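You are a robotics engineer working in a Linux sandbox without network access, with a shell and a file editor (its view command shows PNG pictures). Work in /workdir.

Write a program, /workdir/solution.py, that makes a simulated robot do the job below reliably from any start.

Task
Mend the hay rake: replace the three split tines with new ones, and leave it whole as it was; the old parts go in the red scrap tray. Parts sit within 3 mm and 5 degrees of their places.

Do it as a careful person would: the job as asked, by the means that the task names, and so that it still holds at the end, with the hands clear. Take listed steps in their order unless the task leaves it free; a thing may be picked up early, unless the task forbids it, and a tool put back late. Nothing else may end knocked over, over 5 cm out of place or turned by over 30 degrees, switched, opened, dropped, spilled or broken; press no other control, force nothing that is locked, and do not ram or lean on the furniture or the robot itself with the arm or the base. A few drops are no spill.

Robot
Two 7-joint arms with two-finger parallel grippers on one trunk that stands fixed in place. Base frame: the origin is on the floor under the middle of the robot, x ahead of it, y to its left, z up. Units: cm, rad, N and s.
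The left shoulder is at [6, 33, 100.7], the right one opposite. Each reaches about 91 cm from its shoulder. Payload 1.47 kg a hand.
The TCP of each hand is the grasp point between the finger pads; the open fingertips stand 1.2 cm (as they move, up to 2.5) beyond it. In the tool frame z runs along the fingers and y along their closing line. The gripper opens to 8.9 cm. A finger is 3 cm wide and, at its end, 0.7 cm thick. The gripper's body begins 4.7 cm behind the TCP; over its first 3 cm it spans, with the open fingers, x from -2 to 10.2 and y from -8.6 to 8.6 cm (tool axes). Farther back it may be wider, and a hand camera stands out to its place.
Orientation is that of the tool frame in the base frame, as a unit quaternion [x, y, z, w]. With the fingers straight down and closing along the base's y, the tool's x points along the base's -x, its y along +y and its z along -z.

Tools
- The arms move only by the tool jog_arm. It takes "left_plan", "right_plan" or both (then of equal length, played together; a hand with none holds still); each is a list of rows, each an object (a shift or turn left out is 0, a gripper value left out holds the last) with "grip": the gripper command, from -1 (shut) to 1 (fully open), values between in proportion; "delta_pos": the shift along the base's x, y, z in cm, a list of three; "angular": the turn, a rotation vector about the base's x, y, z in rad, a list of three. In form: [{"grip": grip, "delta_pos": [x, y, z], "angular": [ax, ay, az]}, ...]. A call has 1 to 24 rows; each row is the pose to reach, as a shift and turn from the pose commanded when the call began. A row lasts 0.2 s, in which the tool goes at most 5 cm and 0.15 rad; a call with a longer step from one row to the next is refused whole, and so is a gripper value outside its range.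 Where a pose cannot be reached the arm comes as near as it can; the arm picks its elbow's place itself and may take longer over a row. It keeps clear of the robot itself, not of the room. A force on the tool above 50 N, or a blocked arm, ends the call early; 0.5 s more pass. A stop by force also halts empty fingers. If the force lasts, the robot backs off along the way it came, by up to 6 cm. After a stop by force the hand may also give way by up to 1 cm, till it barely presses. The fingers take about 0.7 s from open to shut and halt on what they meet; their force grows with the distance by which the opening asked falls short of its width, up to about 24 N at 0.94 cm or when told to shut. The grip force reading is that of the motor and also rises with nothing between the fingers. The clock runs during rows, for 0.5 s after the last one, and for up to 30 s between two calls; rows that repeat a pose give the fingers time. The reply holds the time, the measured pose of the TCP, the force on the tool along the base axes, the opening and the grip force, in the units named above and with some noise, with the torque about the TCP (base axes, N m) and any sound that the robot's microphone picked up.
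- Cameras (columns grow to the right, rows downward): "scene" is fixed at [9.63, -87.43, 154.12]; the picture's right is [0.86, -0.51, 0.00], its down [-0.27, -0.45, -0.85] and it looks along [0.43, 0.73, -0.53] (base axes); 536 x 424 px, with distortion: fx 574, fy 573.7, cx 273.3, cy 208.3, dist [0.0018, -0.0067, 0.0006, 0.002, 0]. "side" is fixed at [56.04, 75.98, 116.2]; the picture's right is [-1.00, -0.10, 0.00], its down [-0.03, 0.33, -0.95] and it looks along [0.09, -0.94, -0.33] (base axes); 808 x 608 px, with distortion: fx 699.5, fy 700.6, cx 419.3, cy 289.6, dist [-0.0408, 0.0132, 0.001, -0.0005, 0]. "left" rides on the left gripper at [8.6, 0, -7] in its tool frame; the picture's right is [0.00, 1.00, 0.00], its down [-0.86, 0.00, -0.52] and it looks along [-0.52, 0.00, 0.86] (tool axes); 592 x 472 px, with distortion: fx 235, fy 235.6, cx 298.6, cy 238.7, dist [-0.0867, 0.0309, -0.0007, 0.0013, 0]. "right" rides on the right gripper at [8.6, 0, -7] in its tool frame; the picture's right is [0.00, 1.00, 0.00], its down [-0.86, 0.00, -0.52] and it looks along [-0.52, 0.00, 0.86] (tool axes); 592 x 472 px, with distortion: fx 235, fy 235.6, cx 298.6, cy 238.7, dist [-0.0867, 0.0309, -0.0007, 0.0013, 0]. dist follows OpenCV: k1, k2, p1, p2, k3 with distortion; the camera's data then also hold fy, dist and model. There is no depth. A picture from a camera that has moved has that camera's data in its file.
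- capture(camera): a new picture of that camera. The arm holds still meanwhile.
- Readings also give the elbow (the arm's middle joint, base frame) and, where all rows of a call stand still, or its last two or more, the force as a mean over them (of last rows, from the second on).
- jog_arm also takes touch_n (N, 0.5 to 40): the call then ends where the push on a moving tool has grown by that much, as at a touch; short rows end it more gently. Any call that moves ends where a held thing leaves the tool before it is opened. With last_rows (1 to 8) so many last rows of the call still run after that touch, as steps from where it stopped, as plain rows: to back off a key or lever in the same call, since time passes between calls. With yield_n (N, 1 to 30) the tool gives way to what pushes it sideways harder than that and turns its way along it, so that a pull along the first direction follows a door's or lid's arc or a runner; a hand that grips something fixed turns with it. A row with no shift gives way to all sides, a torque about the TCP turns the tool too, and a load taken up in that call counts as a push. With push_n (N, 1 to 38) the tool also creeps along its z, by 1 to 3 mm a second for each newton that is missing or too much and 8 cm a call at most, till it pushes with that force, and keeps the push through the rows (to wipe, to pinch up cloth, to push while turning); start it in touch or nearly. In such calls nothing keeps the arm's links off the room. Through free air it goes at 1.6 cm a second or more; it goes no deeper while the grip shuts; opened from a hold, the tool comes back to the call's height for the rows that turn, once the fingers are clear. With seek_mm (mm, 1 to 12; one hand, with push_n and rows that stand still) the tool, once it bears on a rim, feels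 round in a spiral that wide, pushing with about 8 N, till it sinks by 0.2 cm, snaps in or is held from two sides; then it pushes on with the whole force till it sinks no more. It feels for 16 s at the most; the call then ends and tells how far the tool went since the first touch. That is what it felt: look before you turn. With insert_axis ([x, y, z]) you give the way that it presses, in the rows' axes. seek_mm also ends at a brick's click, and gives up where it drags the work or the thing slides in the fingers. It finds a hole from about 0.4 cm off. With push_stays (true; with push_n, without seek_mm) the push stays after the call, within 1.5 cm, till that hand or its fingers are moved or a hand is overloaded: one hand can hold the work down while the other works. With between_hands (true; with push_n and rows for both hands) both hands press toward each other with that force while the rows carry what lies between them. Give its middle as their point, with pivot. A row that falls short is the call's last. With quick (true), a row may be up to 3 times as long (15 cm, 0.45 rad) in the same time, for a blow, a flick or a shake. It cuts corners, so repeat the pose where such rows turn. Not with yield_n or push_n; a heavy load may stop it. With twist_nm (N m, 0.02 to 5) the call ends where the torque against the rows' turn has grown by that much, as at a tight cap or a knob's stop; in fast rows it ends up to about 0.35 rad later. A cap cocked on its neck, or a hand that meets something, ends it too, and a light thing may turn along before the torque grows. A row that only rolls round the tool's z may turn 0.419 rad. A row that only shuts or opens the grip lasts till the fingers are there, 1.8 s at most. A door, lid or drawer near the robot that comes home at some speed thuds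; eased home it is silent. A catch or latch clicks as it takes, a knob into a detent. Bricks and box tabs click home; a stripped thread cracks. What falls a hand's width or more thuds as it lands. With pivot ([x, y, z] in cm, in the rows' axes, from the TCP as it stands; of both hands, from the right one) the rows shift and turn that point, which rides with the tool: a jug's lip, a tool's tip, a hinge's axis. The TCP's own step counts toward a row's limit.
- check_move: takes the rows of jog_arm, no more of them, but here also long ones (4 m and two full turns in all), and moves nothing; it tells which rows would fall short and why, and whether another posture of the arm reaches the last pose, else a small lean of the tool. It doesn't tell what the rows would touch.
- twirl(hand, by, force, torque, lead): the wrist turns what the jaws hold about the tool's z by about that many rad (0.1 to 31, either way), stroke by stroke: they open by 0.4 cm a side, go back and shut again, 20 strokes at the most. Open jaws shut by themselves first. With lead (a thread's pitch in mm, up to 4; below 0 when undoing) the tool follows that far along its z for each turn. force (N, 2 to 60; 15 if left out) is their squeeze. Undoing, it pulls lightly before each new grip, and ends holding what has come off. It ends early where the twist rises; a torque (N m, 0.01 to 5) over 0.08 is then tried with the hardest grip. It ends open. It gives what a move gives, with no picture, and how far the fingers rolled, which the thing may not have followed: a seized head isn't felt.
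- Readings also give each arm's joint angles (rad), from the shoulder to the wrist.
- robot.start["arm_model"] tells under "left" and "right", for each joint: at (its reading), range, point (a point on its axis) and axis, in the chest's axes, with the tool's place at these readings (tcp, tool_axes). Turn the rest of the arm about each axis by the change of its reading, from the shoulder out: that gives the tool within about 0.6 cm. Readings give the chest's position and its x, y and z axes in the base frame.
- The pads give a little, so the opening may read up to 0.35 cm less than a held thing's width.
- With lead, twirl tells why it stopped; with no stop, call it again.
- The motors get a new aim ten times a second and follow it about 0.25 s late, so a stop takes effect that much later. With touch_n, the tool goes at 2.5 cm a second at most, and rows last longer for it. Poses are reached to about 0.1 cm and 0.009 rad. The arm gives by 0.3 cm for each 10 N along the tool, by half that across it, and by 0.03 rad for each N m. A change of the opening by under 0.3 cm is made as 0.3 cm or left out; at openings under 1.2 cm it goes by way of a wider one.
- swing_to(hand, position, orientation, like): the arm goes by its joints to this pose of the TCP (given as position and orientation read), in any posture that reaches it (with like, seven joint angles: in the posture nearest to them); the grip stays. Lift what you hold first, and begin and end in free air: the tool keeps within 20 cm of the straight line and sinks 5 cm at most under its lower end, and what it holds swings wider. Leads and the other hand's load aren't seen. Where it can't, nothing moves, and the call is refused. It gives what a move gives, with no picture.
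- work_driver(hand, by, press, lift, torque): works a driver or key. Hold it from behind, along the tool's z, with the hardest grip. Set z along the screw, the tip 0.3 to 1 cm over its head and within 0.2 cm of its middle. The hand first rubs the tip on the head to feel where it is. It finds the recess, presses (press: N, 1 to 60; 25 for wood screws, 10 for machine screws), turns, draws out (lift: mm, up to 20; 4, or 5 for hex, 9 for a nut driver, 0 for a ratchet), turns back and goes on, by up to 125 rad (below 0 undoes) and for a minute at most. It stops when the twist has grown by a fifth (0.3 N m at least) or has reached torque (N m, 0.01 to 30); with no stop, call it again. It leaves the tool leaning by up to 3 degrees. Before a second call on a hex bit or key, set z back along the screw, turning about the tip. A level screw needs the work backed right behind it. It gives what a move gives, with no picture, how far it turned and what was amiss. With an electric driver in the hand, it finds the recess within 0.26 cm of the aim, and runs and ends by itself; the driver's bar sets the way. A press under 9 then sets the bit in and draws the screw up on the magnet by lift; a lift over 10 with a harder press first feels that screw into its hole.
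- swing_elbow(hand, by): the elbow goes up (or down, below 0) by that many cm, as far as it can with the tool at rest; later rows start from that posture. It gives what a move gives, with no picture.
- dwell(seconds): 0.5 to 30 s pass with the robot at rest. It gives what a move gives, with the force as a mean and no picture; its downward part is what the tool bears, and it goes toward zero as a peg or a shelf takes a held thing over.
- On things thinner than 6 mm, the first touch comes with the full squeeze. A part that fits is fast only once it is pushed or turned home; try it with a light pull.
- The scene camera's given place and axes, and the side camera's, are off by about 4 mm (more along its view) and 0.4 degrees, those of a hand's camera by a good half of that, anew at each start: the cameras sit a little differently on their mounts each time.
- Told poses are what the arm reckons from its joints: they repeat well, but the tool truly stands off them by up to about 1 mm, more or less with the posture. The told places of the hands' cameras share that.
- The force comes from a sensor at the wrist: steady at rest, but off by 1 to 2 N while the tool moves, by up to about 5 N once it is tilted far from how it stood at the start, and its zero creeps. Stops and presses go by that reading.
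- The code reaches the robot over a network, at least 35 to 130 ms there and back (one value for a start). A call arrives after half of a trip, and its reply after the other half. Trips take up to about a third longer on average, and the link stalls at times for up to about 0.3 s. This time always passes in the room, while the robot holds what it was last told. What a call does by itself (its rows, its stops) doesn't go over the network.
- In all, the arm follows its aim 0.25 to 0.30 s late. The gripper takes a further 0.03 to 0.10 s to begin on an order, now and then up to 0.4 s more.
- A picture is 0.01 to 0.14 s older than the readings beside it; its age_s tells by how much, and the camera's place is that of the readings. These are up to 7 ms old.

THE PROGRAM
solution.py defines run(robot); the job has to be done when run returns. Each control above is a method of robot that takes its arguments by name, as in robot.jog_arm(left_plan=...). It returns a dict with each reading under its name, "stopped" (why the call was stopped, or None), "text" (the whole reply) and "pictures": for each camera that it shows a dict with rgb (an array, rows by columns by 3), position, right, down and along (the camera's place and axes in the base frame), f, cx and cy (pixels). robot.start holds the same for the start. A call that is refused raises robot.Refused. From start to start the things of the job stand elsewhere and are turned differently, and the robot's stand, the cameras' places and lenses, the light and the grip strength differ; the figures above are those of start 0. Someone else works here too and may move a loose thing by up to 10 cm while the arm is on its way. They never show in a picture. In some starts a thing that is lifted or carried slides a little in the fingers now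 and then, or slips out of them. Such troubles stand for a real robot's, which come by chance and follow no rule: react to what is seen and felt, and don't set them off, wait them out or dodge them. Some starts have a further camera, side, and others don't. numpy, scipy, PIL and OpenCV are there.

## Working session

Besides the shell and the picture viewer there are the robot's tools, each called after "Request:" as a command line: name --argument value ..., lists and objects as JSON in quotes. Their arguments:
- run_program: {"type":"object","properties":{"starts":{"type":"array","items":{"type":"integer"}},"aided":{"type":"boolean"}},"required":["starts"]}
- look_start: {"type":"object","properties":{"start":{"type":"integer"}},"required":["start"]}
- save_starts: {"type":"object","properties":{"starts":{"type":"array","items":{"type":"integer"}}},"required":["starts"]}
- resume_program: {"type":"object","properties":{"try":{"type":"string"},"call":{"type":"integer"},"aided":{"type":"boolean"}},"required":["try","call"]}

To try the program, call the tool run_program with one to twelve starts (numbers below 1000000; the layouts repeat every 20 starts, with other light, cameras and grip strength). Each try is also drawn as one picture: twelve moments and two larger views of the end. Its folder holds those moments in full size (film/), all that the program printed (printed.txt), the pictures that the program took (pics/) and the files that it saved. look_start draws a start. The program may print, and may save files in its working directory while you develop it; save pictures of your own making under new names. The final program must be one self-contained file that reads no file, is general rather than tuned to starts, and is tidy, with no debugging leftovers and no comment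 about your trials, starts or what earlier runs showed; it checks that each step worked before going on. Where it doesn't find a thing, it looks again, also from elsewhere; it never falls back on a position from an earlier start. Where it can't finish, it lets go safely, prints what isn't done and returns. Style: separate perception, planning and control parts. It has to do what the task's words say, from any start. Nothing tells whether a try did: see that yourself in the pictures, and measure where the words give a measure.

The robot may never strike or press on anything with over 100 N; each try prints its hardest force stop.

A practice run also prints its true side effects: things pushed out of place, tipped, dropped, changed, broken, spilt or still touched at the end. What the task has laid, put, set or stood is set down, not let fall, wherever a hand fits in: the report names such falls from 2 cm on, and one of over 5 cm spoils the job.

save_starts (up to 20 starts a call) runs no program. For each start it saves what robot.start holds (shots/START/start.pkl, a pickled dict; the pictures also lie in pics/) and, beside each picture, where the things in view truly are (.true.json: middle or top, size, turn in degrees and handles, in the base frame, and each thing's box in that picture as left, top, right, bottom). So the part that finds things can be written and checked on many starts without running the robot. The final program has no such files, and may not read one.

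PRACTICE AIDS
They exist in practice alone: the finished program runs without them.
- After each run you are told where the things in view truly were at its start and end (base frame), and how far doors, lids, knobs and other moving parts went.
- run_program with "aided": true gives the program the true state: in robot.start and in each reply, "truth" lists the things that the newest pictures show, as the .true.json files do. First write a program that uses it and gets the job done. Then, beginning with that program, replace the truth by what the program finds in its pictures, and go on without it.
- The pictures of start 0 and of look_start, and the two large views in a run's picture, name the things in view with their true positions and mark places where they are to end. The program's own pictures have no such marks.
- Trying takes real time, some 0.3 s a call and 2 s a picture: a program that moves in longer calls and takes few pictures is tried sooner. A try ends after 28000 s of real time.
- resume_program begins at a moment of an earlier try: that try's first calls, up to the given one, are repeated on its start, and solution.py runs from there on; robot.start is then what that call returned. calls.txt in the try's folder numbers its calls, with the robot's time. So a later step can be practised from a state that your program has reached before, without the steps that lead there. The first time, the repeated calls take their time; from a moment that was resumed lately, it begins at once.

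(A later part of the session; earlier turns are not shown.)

```bash
cd /workdir/dev; wc -l p*.py; cat build.sh; cat p0_head.py p1_see.py
```

```text
  235 p0_head.py
  459 p1_see.py
  311 p2_plan.py
  165 p3_ctrl.py
  510 p4_job.py
 1680 total
#!/bin/bash
# build.sh dev [extra] | final
cd /workdir/dev
if [ "$1" = final ]; then
  cat p0_head.py p1_see.py p2_plan.py p3_ctrl.py p4_job.py | grep -v '^ *note(' > ../solution.py
else
  cat p0_head.py p1_see.py p2_plan.py p3_ctrl.py p4_job.py dbg.py $2 > ../solution.py
fi
python -m py_compile ../solution.py && wc -l ../solution.py; rm -rf ../__pycache__
"""Mend the hay rake: pull the split tines, lay them in the red tray, press new ones home.

The file has four parts: perception (pictures -> places), planning (places -> hand poses),
control (hand poses -> robot calls) and the job, which ties them together and checks each step.
Units are cm, rad and N, in the robot's base frame.
"""
import copy
import itertools
import math
from collections import Counter
from dataclasses import dataclass

import cv2
import numpy as np
from scipy import ndimage
from scipy.spatial.transform import Rotation

# ------------------------------------------------------------------ the parts and the workplace

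BENCH_Z = 74.0
BENCH_X, BENCH_Y = (28.0, 98.0), (-56.0, 72.0)      # the area that is searched

TINE_LENGTH, TINE_RADIUS, TENON_LENGTH = 11.0, 0.7, 2.2
# A tine's outline, from the foot up: (height, radius).
TINE_OUTLINE = np.array([(0.0, 0.3), (0.25, 0.5), (2.19, 0.5), (2.2, 0.7), (7.2, 0.7),
                         (10.7, 0.4), (11.0, 0.22)])
HOLE_RADIUS = 0.55

RAKE_TINES, RAKE_PITCH, SPLIT_TINES = 9, 5.6, 3
BEAM_TOP, BEAM_HALF = BENCH_Z + 5.2, (26.0, 1.5)
RAKE_FOOT = BEAM_TOP - TENON_LENGTH
CLAMP_OFFSET = 2.5 * RAKE_PITCH

BLOCK_TOP, BLOCK_PITCH = BENCH_Z + 3.0, 5.0
BLOCK_FOOT = BLOCK_TOP - TENON_LENGTH

TRAY_FLOOR, TRAY_RIM = BENCH_Z + 0.4, BENCH_Z + 3.0
TRAY_OUTER, TRAY_BASE, TRAY_INNER = (10.0, 6.5), (9.6, 6.1), (9.2, 5.7)     # half sizes

LEAFLET_HALF_WIDTH, LEAFLET_LENGTH, LEAFLET_LEAN = 21.15, 29.5, math.radians(30)

FULL_OPENING = 8.9
CAMERA_MOUNT = np.array([8.6, 0.0, -7.0])            # in the frame of the tool
PAD_MIDDLE = np.array([0.0, 0.0, 1.3])               # where shut fingers bear on a tine
HANDS = ("left", "right")
OUTWARD = {"left": 1.0, "right": -1.0}               # the sign of y on each hand's own side
UP = np.array([0.0, 0.0, 1.0])
DEG = math.pi / 180


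class Trouble(Exception):
    """A step did not work out; the message tells why."""


def unit(vector):
    vector = np.asarray(vector, float)
    return vector / np.linalg.norm(vector, axis=-1, keepdims=True)


def heading(angle):
    """The level unit vector at this angle from the base's x."""
    return np.array([math.cos(angle), math.sin(angle), 0.0])


def bearing(vector):
    return math.atan2(vector[1], vector[0])


def at_height(point, z):
    return np.array([point[0], point[1], z], float)


def turn(rotation_vector):
    return Rotation.from_rotvec(rotation_vector).as_matrix()


def turn_between(old, new):
    """The rotation vector that takes the axes `old` to the axes `new`."""
    return Rotation.from_matrix(new @ old.T).as_rotvec()


def tine_radius(height):
    return np.interp(height, *TINE_OUTLINE.T)


@dataclass(eq=False)
class Pose:
    """A place and axes (as columns) of the tool."""
    point: np.ndarray
    axes: np.ndarray

    def shifted(self, shift):
        return Pose(self.point + shift, self.axes)

    def backed(self, distance):
        return self.shifted(-distance * self.axes[:, 2])

    def raised_to(self, z):
        return Pose(at_height(self.point, max(z, self.point[2])), self.axes)

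    def to_tool(self, tine):
        return Tine((tine.foot - self.point) @ self.axes, tine.axis @ self.axes, tine.split)

    def to_base(self, tine):
        return Tine(self.point + self.axes @ tine.foot, self.axes @ tine.axis, tine.split)


@dataclass(eq=False)
class Tine:
    """A tine: the middle of its foot, and the direction from the foot to the tip."""
    foot: np.ndarray
    axis: np.ndarray
    split: bool = False

    def at(self, height):
        return self.foot + np.multiply.outer(height, self.axis)

    @property
    def middle(self):
        return self.at(TINE_LENGTH / 2)

    def centred(self):
        """A tine in the tool's frame, once the fingers have shut on it."""
        return Tine(self.foot * [1, 0, 1], unit(self.axis * [1, 0, 1]), self.split)

    def reversed(self):
        return Tine(self.at(TINE_LENGTH), -self.axis, self.split)


@dataclass(eq=False)
class Oblong:
    """A long thing on the bench: its middle, and the bearing of its long side."""
    middle: np.ndarray
    angle: float

    @property
    def along(self):
        return heading(self.angle)

    @property
    def across(self):
        return heading(self.angle - math.pi / 2)

    def point(self, along, across, z):
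        return (at_height(self.middle, 0) + np.multiply.outer(along, self.along)
                + np.multiply.outer(across, self.across) + np.multiply.outer(z, UP))

    def moved(self, change):
        """The same thing, shifted by x and y and turned by an angle."""
        return type(self)(self.middle + [change[0], change[1], 0], self.angle + change[2])

    def local(self, points):
        """Where points lie along and across the thing."""
        offset = np.asarray(points) - self.middle
        return np.stack([offset @ self.along, offset @ self.across], -1)


class Rake(Oblong):
    def seat(self, index):
        """A tine as it stands when it is home in the hole of that number."""
        return Tine(self.point((index - RAKE_TINES // 2) * RAKE_PITCH, 0, RAKE_FOOT), UP)


def finger_reach(opening):
    """How far the fingertips stand beyond the tool's point at this opening."""
    return 2.45 - 1.25 * (opening / FULL_OPENING) ** 3


def hand_boxes(opening):
    """The hand as boxes in the tool's frame: rows of (low corner, high corner)."""
    half, tip = opening / 2, finger_reach(opening)
    boxes = [((0, -2.4, -13), (10.8, 2.4, -4.7)),                                 # camera
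             ((-4.6, -5.5, -27), (4.6, 5.5, -10)),                                # wrist
             ((-2.6, -half - 5.3, -10), (2.6, half + 5.3, -4.6))]                 # body
    for thick, low, high in ((0.7, 1.2, 0), (1.3, 4.3, 1.2), (2.4, 5.3, 4.3), (3.5, tip + 4.7, 5.3)):
        boxes.append(((-1.5, half, tip - low), (1.5, half + thick, tip - high)))
        boxes.append(((-1.5, -half - thick, tip - low), (1.5, -half, tip - high)))
    return np.array(boxes, float)


def balls(points, radius):
    points = np.reshape(points, (-1, 3))
    return np.c_[points, np.full(len(points), radius)]


def tine_balls(tine):
    heights = np.linspace(0.5, TINE_LENGTH - 0.4, 12)
    return np.c_[tine.at(heights), tine_radius(heights)]


def segment_gap(first, second):
    """The least distance between the axes of two tines."""
    heights = np.linspace(0, TINE_LENGTH, 12)
    return np.linalg.norm(first.at(heights)[:, None] - second.at(heights), axis=2).min()


def rake_balls(rake, filled):
    """The beam, its two clamps and the tines in the holes `filled`, as balls (x, y, z, radius)."""
    parts = [tine_balls(rake.seat(index)) for index in filled]
    along = np.linspace(0.7 - BEAM_HALF[0], BEAM_HALF[0] - 0.7, 50)
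    for across, z in itertools.product((-0.9, 0.9), (BEAM_TOP - 0.7, BEAM_TOP - 2.5)):
        parts.append(balls(rake.point(along, across, z), 0.75))
    for clamp in (-CLAMP_OFFSET, CLAMP_OFFSET):
        parts.append(balls(rake.point(clamp, np.linspace(-3.6, 3.6, 9), BEAM_TOP + 0.1), 0.85))
        for side in (-1.4, 0, 1.4):
            parts.append(balls(rake.point(clamp + side, np.linspace(-5.3, 5.3, 9), BENCH_Z + 1), 1.1))
    return np.vstack(parts)


def block_balls(feet):
    """The block under spare tines whose feet are at these places."""
    corners = [(x, y, BLOCK_TOP - BLOCK_FOOT - 1) for x in (-1.5, 0, 1.5) for y in (-1.5, 0, 1.5)]
    return balls(np.reshape(feet, (-1, 1, 3)) + corners, 1.1)


def rim_points(tray, half, z, steps=np.linspace(-1, 1, 20)):
    return np.vstack([tray.point(steps * half[0], side * half[1], z) for side in (-1, 1)]
                     + [tray.point(side * half[0], steps * half[1], z) for side in (-1, 1)])


def tray_balls(tray):
    half = np.add(TRAY_OUTER, TRAY_INNER) / 2
    return np.vstack([balls(rim_points(tray, half, z), 0.4) for z in (TRAY_RIM - 0.4, TRAY_RIM - 1.6)])


def leaflet_points(leaflet, along, up):
    """Points of the leaning leaflet; both numbers run from -1 to 1 over it."""
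    length = (up + 1) / 2 * LEAFLET_LENGTH
    return leaflet.point(along * LEAFLET_HALF_WIDTH, length * math.sin(LEAFLET_LEAN),
                         BENCH_Z + length * math.cos(LEAFLET_LEAN))


def leaflet_balls(leaflet):
    return balls(leaflet_points(leaflet, *np.meshgrid(np.linspace(-1, 1, 22), np.linspace(-1, 1, 15))), 0.5)


# ---------------------------------------------------------------------------------- perception

# The outline of a finger as its own hand's camera sees it, in the frame of the tool and with y
# counted from the pad: (one end of an edge, its other end, a direction out of the finger).
FINGER_EDGES = np.array([[(1.36, 0.4, 1.23), (1.36, 0.75, 1.23), (0, 0, 1)],
                         [(1.0, 0.1, 1.21), (-1.0, 0.1, 1.21), (0, 0, 1)],
                         [(-1.5, 0.06, 0.7), (-1.5, 0.06, -1.6), (-1, 0, 0)],
                         [(1.36, 0.86, 1.0), (1.36, 0.86, -0.2), (0, 1, 0)]])
EDGE_MAPS = ("pale", "dark", "light", "warm")
SW=[]
SWELLING = 0.4           # by about how many pixels blur moves an edge
TINE_CELLS = 40          # how many half-centimetre squares a lying tine covers


class View:
    """A picture from a hand's camera, with the means to measure in it."""

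    def __init__(self, picture, pose, opening, mount_error=np.zeros(3)):
        self.pose, self.opening = pose, opening
        self.origin = np.array(picture["position"]) + pose.axes @ mount_error
        self.axes = np.array([picture["right"], picture["down"], picture["along"]]).T
        self.lens = np.array([[picture["f"], 0, picture["cx"]],
                              [0, picture.get("fy", picture["f"]), picture["cy"]], [0, 0, 1]])
        self.distortion = np.array(picture.get("dist", np.zeros(5)), float)
        red, green, blue = cv2.split(cv2.GaussianBlur(np.float32(picture["rgb"]), (0, 0), 0.8))
        total = red + green + blue + 150
        yellow, warm = (2 * green - red - blue) / total, 8 * (green - blue) / total
        # In "pale" a sound tine, in "dark" a split one and in "red" the tray is about 1 above the rest.
        self.maps = {"pale": np.maximum(20 * yellow, -1) + 0.8 * np.log(green + 20) + 1.5 * np.minimum(warm, 0.55),
                     "dark": -1.5 * np.log(red + 20) - 4 * (red - blue) / total,
                     "light": 1.8 * np.log(red + 20), "white": np.log(blue + 20), "warm": warm,
                     "red": np.clip(-8 * yellow - 0.2, 0, 1), "R": red, "G": green, "B": blue}
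        self.free = self.past_hand(*red.shape)

    def pixels(self, points):
        """Rows and columns of points; far outside the picture for those that it cannot show."""
        x, y, depth = np.moveaxis((points - self.origin) @ self.axes, -1, 0)
        ahead = 2 * depth > np.hypot(x, y)
        x, y = x / np.where(ahead, depth, np.inf), y / np.where(ahead, depth, np.inf)
        k1, k2, p1, p2, k3 = self.distortion
        r2 = x * x + y * y
        gain = 1 + r2 * (k1 + r2 * (k2 + r2 * k3)) + 2 * (p1 * y + p2 * x)
        column = self.lens[0, 0] * (x * gain + p2 * r2) + self.lens[0, 2]
        row = self.lens[1, 1] * (y * gain + p1 * r2) + self.lens[1, 2]
        return np.where(ahead, [row, column], -1000.0)

    def rays(self, rows, columns):
        pixels = np.stack([columns, rows], -1).astype(float)
        flat = cv2.undistortPoints(pixels.reshape(-1, 1, 2), self.lens, self.distortion)
        return np.insert(flat.reshape(pixels.shape), 2, 1.0, axis=-1) @ self.axes.T

    def past_hand(self, height, width):
        """Which pixels look past the camera's own hand."""
        rays = self.rays(*np.mgrid[2:height:4, 2:width:4]) @ self.pose.axes
        mount = (self.origin - self.pose.point) @ self.pose.axes
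        ends = (hand_boxes(self.opening)[1:, :, None, None] - mount) / (rays + 1e-9)
        enter, leave = ends.min(1).max(-1), ends.max(1).min(-1)
        hidden = cv2.dilate(np.uint8(((enter < leave) & (leave > 0)).any(0)), np.ones((3, 3)))
        return cv2.resize(hidden, (width, height), interpolation=cv2.INTER_NEAREST) == 0

    def without(self, things):
        """The same view, with what these balls cover left out."""
        other, covered = copy.copy(self), np.zeros(self.free.shape, np.uint8)
        sight = unit(things[:, :3] - self.origin)
        first = unit(np.cross(sight, self.axes[:, 0]))
        angles = np.arange(8)[:, None, None] * math.pi / 4
        rims = things[:, :3] + (things[:, 3:] + 0.25) * (np.cos(angles) * first
                                                         + np.sin(angles) * np.cross(sight, first))
        for rim in self.pixels(rims)[::-1].T:
            if rim.min() > -1000:
                cv2.fillConvexPoly(covered, np.int32(rim.round()), 1)
        other.free = self.free & (covered == 0)
        return other

    def read(self, name, points):
        """A map's values at points of the room; NaN where they are not in sight."""
        pixels = self.pixels(points)
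        values = ndimage.map_coordinates(self.maps[name], pixels, order=1)
        return np.where(ndimage.map_coordinates(self.free, pixels, order=0), values, np.nan)

    def pixel_size(self, points):
        return np.linalg.norm(points - self.origin, axis=-1) / self.lens[0, 0]

    def edges(self, points, outward, reach, names):
        """How far outward of each point the clearest edge lies, and how strong it is."""
        size = self.pixel_size(points)[:, None]
        steps = np.linspace(-1, 1, 25)
        offsets = steps * (reach + 2.5 * size)
        inner, outer = (points[:, None] + (offsets + side * size)[..., None] * outward[:, None]
                        for side in (-1, 1))
        jump, plain = (np.sqrt(sum((self.read(name, inner) - self.read(name, outer)) ** 2 for name in maps))
                       for maps in (names, "RGB"))
        unseen = np.isnan(jump[:, 6:19]).any(1)
        jump = np.nan_to_num(jump)
        best = (jump * (1 - 0.5 * steps ** 2)).argmax(1)[:, None]
        strength = np.take_along_axis(jump, best, 1)
        near = np.abs(offsets - np.take_along_axis(offsets, best, 1)) < 2.5 * size
        plain = near * np.nan_to_num(plain)
        weights = near * np.maximum(plain - 0.7 * plain.max(1, keepdims=True), 1e-9)
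        return (offsets * weights).sum(1) / weights.sum(1), np.where(unseen, np.nan, strength[:, 0])


def fit_outline(views, outline, spread, reaches=(0.5, 0.3, 0.1, 0.0), names=EDGE_MAPS):
    """Changes a model until its outline lies on the edges in the pictures.

    `outline(view, change)` gives points of the outline and the directions out of it, and `spread`
< truncated lines 359-431 >
...]]
        beyond = view.read(name, ends + [[[-1.3]], [[1.3]]] * unit(np.cross(ends - view.origin, side)))
        contrast = np.tanh(1.4 * np.vstack([inside - outside, inside[[0, -1]] - beyond]))
        total, count = total + np.nansum(contrast, 0), count + np.isfinite(contrast).sum(0)
    return total / count


def middle_value(values):
    """The median of those values that are in sight."""
    values = values[np.isfinite(values)]
    return np.median(values) if len(values) else np.nan


def grid(x_range, y_range, step, z):
    x, y = np.meshgrid(np.arange(*x_range, step), np.arange(*y_range, step), indexing="ij")
    return np.stack([x, y, np.full_like(x, z)], -1)


def standing_map(views, feet, split):
    return tine_contrast(views, feet.reshape(-1, 3), UP, split, TENON_LENGTH).reshape(feet.shape[:2])


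def best_row(scores, feet, offsets, angles):
    """The row of places, at these offsets along a line, with the best mean score: (score, row)."""
    step, best = feet[1, 0, 0] - feet[0, 0, 0], (-math.inf, None)
    for angle in angles:
        total = 0
        for dx, dy, _ in np.outer(offsets, heading(angle)) / step:
            total = total + cv2.warpAffine(scores, np.array([[1, 0, -dy], [0, 1, -dx]]), scores.shape[::-1])
        place = np.unravel_index(total.argmax(), total.shape)
        if total[place] / len(offsets) > best[0]:
            best = (total[place] / len(offsets), Oblong(at_height(feet[place], 0), angle))
    return best


def fit_rake(views, rake, filled, spread=(0.5, 0.5, 0.02)):
    """The rake moved onto the outlines of the tines in the holes `filled`, and how well it fits."""
    def outline(view, change):
        parts = [tine_outline(view, rake.moved(change).seat(index), TENON_LENGTH) for index in filled]
        return [np.vstack(part) for part in zip(*parts)]

    change, support = fit_outline(views, outline, spread)
    return rake.moved(change), support


def find_rake(views):
    """The rake, as a row of nine standing tines; or None."""
    feet = grid(BENCH_X, BENCH_Y, 0.4, RAKE_FOOT)
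    scores = np.maximum(standing_map(views, feet, False), standing_map(views, feet, True))
    offsets = (np.arange(RAKE_TINES) - RAKE_TINES // 2) * RAKE_PITCH
    score, row = best_row(scores, feet, offsets, np.arange(50, 130, 0.75) * DEG)
    rake, support = fit_rake(views, Rake(row.middle, row.angle), range(RAKE_TINES))
    note("rake", score, support, rake)
    return rake if score > 0.4 and support > 0.6 else None


def seat_state(views, rake, index):
    """What stands in one of the rake's holes: "sound", "split" or "nothing".

    A sound tine is as pale as the beam; a split one is weathered dark grey.
    """
    tine, support = fit_tine(views, rake.seat(index), np.diag([0.15, 0.15, 0.4]), 0.02 * np.eye(3)[:2], TENON_LENGTH)
    beam = rake.point(np.linspace(-22, 22, 40), 0, BEAM_TOP - 1.5)
    darker = middle_value(np.hstack([view.read("dark", tine.at(np.linspace(4, 10, 7)))
                                     - middle_value(view.read("dark", beam)) for view in views]))
    note("seat", index, support, darker, tine.foot - rake.seat(index).foot)
    return "nothing" if support < 0.55 else "split" if darker > 0.55 else "sound"


def fit_tine(views, tine, shifts, turns=(), lowest=0.0, pivot=None):
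    """A tine moved onto its outline by about these shifts and turns, and how well it then fits."""
    shifts, turns = np.reshape(shifts, (-1, 3)), np.reshape(turns, (-1, 3))
    pivot = tine.middle if pivot is None else pivot

    def moved(change):
        rotation = turn(change[len(shifts):] @ turns)
        return Tine(pivot + rotation @ (tine.foot - pivot) + change[:len(shifts)] @ shifts,
                    rotation @ tine.axis, tine.split)

    change, support = fit_outline(views, lambda view, change: tine_outline(view, moved(change), lowest),
                                  np.ones(len(shifts) + len(turns)))
    return moved(change), support


def find_spares(views):
    """The new tines that stand in their block, the clearest first."""
    feet = grid(BENCH_X, BENCH_Y, 0.3, BLOCK_FOOT)
    scores = standing_map(views, feet, False)
    peaks = (scores == ndimage.maximum_filter(scores, 9)) & (scores > 0.42)
    found = []
    for score, foot in sorted(zip(scores[peaks], feet[peaks].tolist()), reverse=True)[:10]:
        tine, support = fit_tine(views, Tine(np.array(foot), UP), 0.5 * np.eye(3)[:2], lowest=TENON_LENGTH)
        note("spare?", score, support, tine.foot)
        if support > 0.78 and all(np.linalg.norm(tine.foot - other.foot) > 3 for other in found):
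            found.append(tine)
    return found


def fit_tray(views, rough):
    """The tray moved onto the outline of what is red; or None if that does not fit."""
    def outline(view, change):
        tray, steps = rough.moved(change), np.linspace(-0.85, 0.85, 12)
        outward = np.repeat([-tray.across, tray.across, -tray.along, tray.along], len(steps), 0)
        rim, base = rim_points(tray, TRAY_OUTER, TRAY_RIM, steps), rim_points(tray, TRAY_BASE, BENCH_Z, steps)
        base += (view.origin - base) * (TRAY_RIM - BENCH_Z) / (view.origin[2] - BENCH_Z)
        return np.where(((base - rim) * outward).sum(1, keepdims=True) > 0, base, rim), outward

    change, support = fit_outline(views, outline, (2, 2, 0.2), (2.5, 1.5, 0.8, 0.4, 0.2), ("red",))
    note("tray", support, change)
    return rough.moved(change) if support > 0.5 else None


def find_tray(views):
    """The red tray; or None."""
    places = grid(BENCH_X, BENCH_Y, 0.5, (BENCH_Z + TRAY_RIM) / 2)
    votes = np.array([view.read("red", places) for view in views]) - 0.5
    votes = np.nansum(votes, 0) / np.maximum(np.isfinite(votes).sum(0), 1)
    best, rough = 0.1, None
    for angle in np.arange(0, 180, 5) * DEG:
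        spread = Oblong(np.zeros(3), angle).local(grid((-12, 12.1), (-12, 12.1), 0.5, 0))
        shape = np.float64((np.abs(spread) < TRAY_OUTER).all(-1))
        scores = cv2.filter2D(votes, -1, cv2.blur(shape, (5, 5)) / shape.sum())
        if scores.max() > best:
            best, rough = scores.max(), Oblong(at_height(places.reshape(-1, 3)[scores.argmax()], 0), angle)
    return rough and fit_tray(views, rough)


def find_hole(views, near):
    """The mouth of an empty hole in the beam, near that point; or None."""
    places = grid(near[0] + np.array([-1, 1]), near[1] + np.array([-1, 1]), 0.1, BEAM_TOP).reshape(-1, 3)
    ring = np.array([heading(angle) for angle in np.arange(0, 360, 20) * DEG])
    contrast = np.hstack([view.read("light", places[:, None] + 0.85 * ring)
                          - view.read("light", places[:, None] + 0.3 * ring) for view in views])
    scores = np.nansum(np.minimum(contrast, 1), 1) / (np.isfinite(contrast).sum(1) + 2)
    rough = places[scores.argmax()]
    change, support = fit_outline(views, lambda view, change: (rough + [*change, 0] + HOLE_RADIUS * ring, ring),
                                  (0.3, 0.3), (0.3, 0.2, 0.1), ("light",))
    note("hole", scores.max(), support, rough + [*change, 0] - near)
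    return rough + [*change, 0] if scores.max() > 0.45 and support > 0.5 else None


def fit_leaflet(views, rough):
    """The leaflet moved onto its outline, and how well it then fits."""
    def outline(view, change):
        leaflet, steps = rough.moved(change), np.linspace(-0.9, 0.9, 14)
        ends = np.repeat([-1.0, 1.0], len(steps))
        along, up = np.r_[steps, steps, ends], np.r_[ends, steps, steps]
        points = leaflet_points(leaflet, along, up)
        sight, outward = unit(points - view.origin), leaflet_points(leaflet, along + np.trunc(along), up + np.trunc(up)) - points
        return points, unit(np.cross(sight, np.cross(outward, sight)))

    change, support = fit_outline(views, outline, (2, 2, 0.1), (3, 2, 1.5, 1, 0.5, 0.3), ("white", "light"))
    return rough.moved(change), support


def find_leaflet(views):
    """The lower edge of the leaflet that stands behind the work; or None."""
    places = grid(BENCH_X, BENCH_Y, 1.0, BENCH_Z)
    steps = np.array([view.read("white", places + [0.5, 0, 1.2]) - view.read("white", places - [1.5, 0, 0])
                      for view in views])
    scores = np.nansum(np.tanh(3 * steps), 0) / (np.isfinite(steps).sum(0) + 0.3)
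    for _ in range(8):
        _, edge = best_row(scores, places, np.linspace(-1, 1, 21) * LEAFLET_HALF_WIDTH, np.arange(44, 137, 2) * DEG)
        leaflet, support = fit_leaflet(views, edge)
        note("leaflet", support, leaflet)
        if support > 0.6:
            return leaflet
        scores[(np.abs(edge.local(places)) < (LEAFLET_HALF_WIDTH, 3)).all(-1)] = 0
    return None


def tray_contents(views, tray):
    """The places in the tray, along and across it, that are seen to hold something."""
    local = grid((-8.75, 8.8), (-5.25, 5.3), 0.5, 0)[..., :2].reshape(-1, 2)
    red = np.fmax.reduce([view.read("red", tray.point(*local.T, TRAY_FLOOR + 1)) for view in views])
    return local[red < 0.5 * middle_value(red)]


def foot_first(views, tine):
    """Above 0 if the tine's widths fit this way round, below 0 if the other way; 1 is a clear case."""
    heights, rows = np.arange(0.5, TINE_LENGTH - 0.4, 0.125), []
    own, other = tine_radius(heights), tine_radius(TINE_LENGTH - heights)
    for view in views:
        side = np.tile(unit(np.cross(tine.axis, tine.foot - view.origin)), (len(heights), 1))
        gaps, strength = zip(*(view.edges(tine.at(heights) + out * (own + other)[:, None] / 2, out, 0.15, EDGE_MAPS)
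                               for out in (side, -side)))
        seen = np.min(strength, 0) > 0.2
        rows.append(np.c_[np.mean(gaps, 0) - middle_value(np.mean(gaps, 0)[seen]), (own - other) / 2][seen])
    found, expected = np.vstack(rows).T
    return np.clip(found, -0.12, 0.12) @ expected / (expected @ expected + 0.01)


def fit_loose(views, tine):
    """A loose tine moved onto its outline and the right way round, and how well it then fits."""
    side = unit(np.cross(UP, tine.axis) + 1e-6)
    flat = abs(tine.axis[2]) < 0.08 and tine.middle[2] < TRAY_FLOOR + 1.1
    turns = [0.1 * np.cross(tine.axis, side), (0.02 if flat else 0.1) * side]
    tine, support = fit_tine(views, tine, np.diag([0.5, 0.5, 0.15 if flat else 0.5]), turns)
    return (tine if foot_first(views, tine) > 0 else tine.reversed()), support


def with_tine_maps(view, split, bench):
    """The view with two more maps: "like" (it has a tine's colour) and "ridge" (it is also thin).

    Colours are judged against that of the bench at the given points.
    """
    red, green, blue = (np.log((cv2.blur(view.maps[name], (3, 3)) + 5) / (middle_value(view.read(name, bench)) + 5))
                        for name in "RGB")
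    if split:
        like = (green - red > 0.15) & (blue - red > 0.4) & (np.abs(green) < 0.95)
    else:
        like = (np.abs(green - red - 0.22) < 0.2) & (blue - red < 0.75) & (green > 0.1)
    ridge = ndimage.white_tophat(cv2.blur(view.maps["dark" if split else "pale"], (3, 3)), 23)
    other = copy.copy(view)
    other.maps = {**view.maps, "like": np.float32(like), "ridge": like * np.tanh(1.4 * ridge)}
    return other


def find_loose(views, split, around, reach):
    """The tines of one kind that lie or lean within reach of a point, the clearest first."""
    spans = around[:2, None] + [-reach, reach]
    views = [with_tine_maps(view, split, grid(*(around[:2, None] + [-16, 16]), 1.5, BENCH_Z)) for view in views]
    middles = np.stack([grid(*spans, 0.5, BENCH_Z + z) for z in np.arange(TINE_RADIUS, 6.5, 0.65)], 2)
    ridges = np.array([view.read("ridge", middles) for view in views])
    scores = np.nansum(ridges - 0.25, 0) / (np.isfinite(ridges).sum(0) + 1)
    scores[scores < 0.7 * ndimage.maximum_filter(scores, (5, 5, 9))] = 0
    middles = middles.reshape(-1, 3)[np.argsort(-scores, None)[:1500], None, None]
    rise = np.minimum((middles[..., 2:] - BENCH_Z - TINE_RADIUS) / (TINE_LENGTH / 2), 0.95) * [[[-1]], [[0]], [[1]]]
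    level = np.array([heading(angle) for angle in np.arange(0, 180, 7.5) * DEG])
    axes = level * np.sqrt(1 - rise ** 2) + rise * UP
    feet, axes = (middles - axes * TINE_LENGTH / 2).reshape(-1, 3), axes.reshape(-1, 3)
    like = np.vstack([view.read("like", feet + np.linspace(1, 10, 5)[:, None, None] * axes) for view in views])
    coloured = np.nansum(like, 0) > 0.6 * np.isfinite(like).sum(0) + 1
    feet, axes, found = feet[coloured], axes[coloured], []
    scores = tine_contrast(views, feet, axes, split, 0.0)
    for _ in range(8):
        if scores.max(initial=0) < 0.35:
            break
        best = scores.argmax()
        tine, support = fit_loose(views, fit_loose(views, Tine(feet[best], axes[best], split))[0])
        note("loose?", scores[best], support, tine.middle, tine.axis, foot_first(views, tine))
        found.append((support, tine))
        offsets = feet + axes * TINE_LENGTH / 2 - tine.at(np.linspace(0, TINE_LENGTH, 8))[:, None]
        scores[np.linalg.norm(offsets * [1, 1, 0.4], axis=2).min(0) < 1.3] = -1
        scores[best] = -1
    found = [tine for support, tine in sorted(found, key=lambda pair: -pair[0]) if support > 0.7]
    return [tine for rank, tine in enumerate(found) if all(segment_gap(tine, other) > 0.8 for other in found[:rank])]


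def lengthened(held, extra):
    """A held tine that juts out farther than it seemed: its foot lies on the same line of sight."""
    sight = held.foot - CAMERA_MOUNT
    foot = held.foot + sight * extra / max(-sight @ held.axis, 0.6 * np.linalg.norm(sight))
    return Tine(foot, unit(held.at((PAD_MIDDLE - held.foot) @ held.axis) - foot), held.split)


def find_held(view, held):
    """Where a tine now sits between the fingers, in the tool's frame; None if it does not show.

    Of the ways that fit the picture, a slide toward the foot is the likeliest and a swing the least.
    """
    tine, closing = view.pose.to_base(held), view.pose.axes[:, 1]
    height = (PAD_MIDDLE - held.foot) @ held.axis
    pivot, best, found = tine.at(height), 0.45, None
    for swing in np.array([0, 4, -4, 9, -9, 16, -16, 25, -25]) * DEG:
        axis = turn(swing * closing) @ tine.axis
        aside = np.cross(axis, closing)
        for slide in np.arange(-1, 6) * 0.8:
            fitted, support = fit_tine([view], Tine(pivot - (height + slide) * axis, axis, tine.split),
                                       [0.5 * axis, 0.1 * closing, 0.07 * aside],
                                       [(0.8 * DEG + abs(swing) / 6) * closing, 0.7 * DEG * aside], pivot=pivot)
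            slid = (pivot - fitted.foot) @ fitted.axis - height
            score = support - max(0.01 * slid, -0.08 * slid) - 0.3 * np.linalg.norm(fitted.axis - tine.axis) ** 0.5
            if score > best:
                best, found = score, view.pose.to_tool(fitted)
        if best > 0.72:
            break
    note("held", best, found and (found.foot - held.foot, np.cross(held.axis, found.axis)[1] / DEG))
    return found
```

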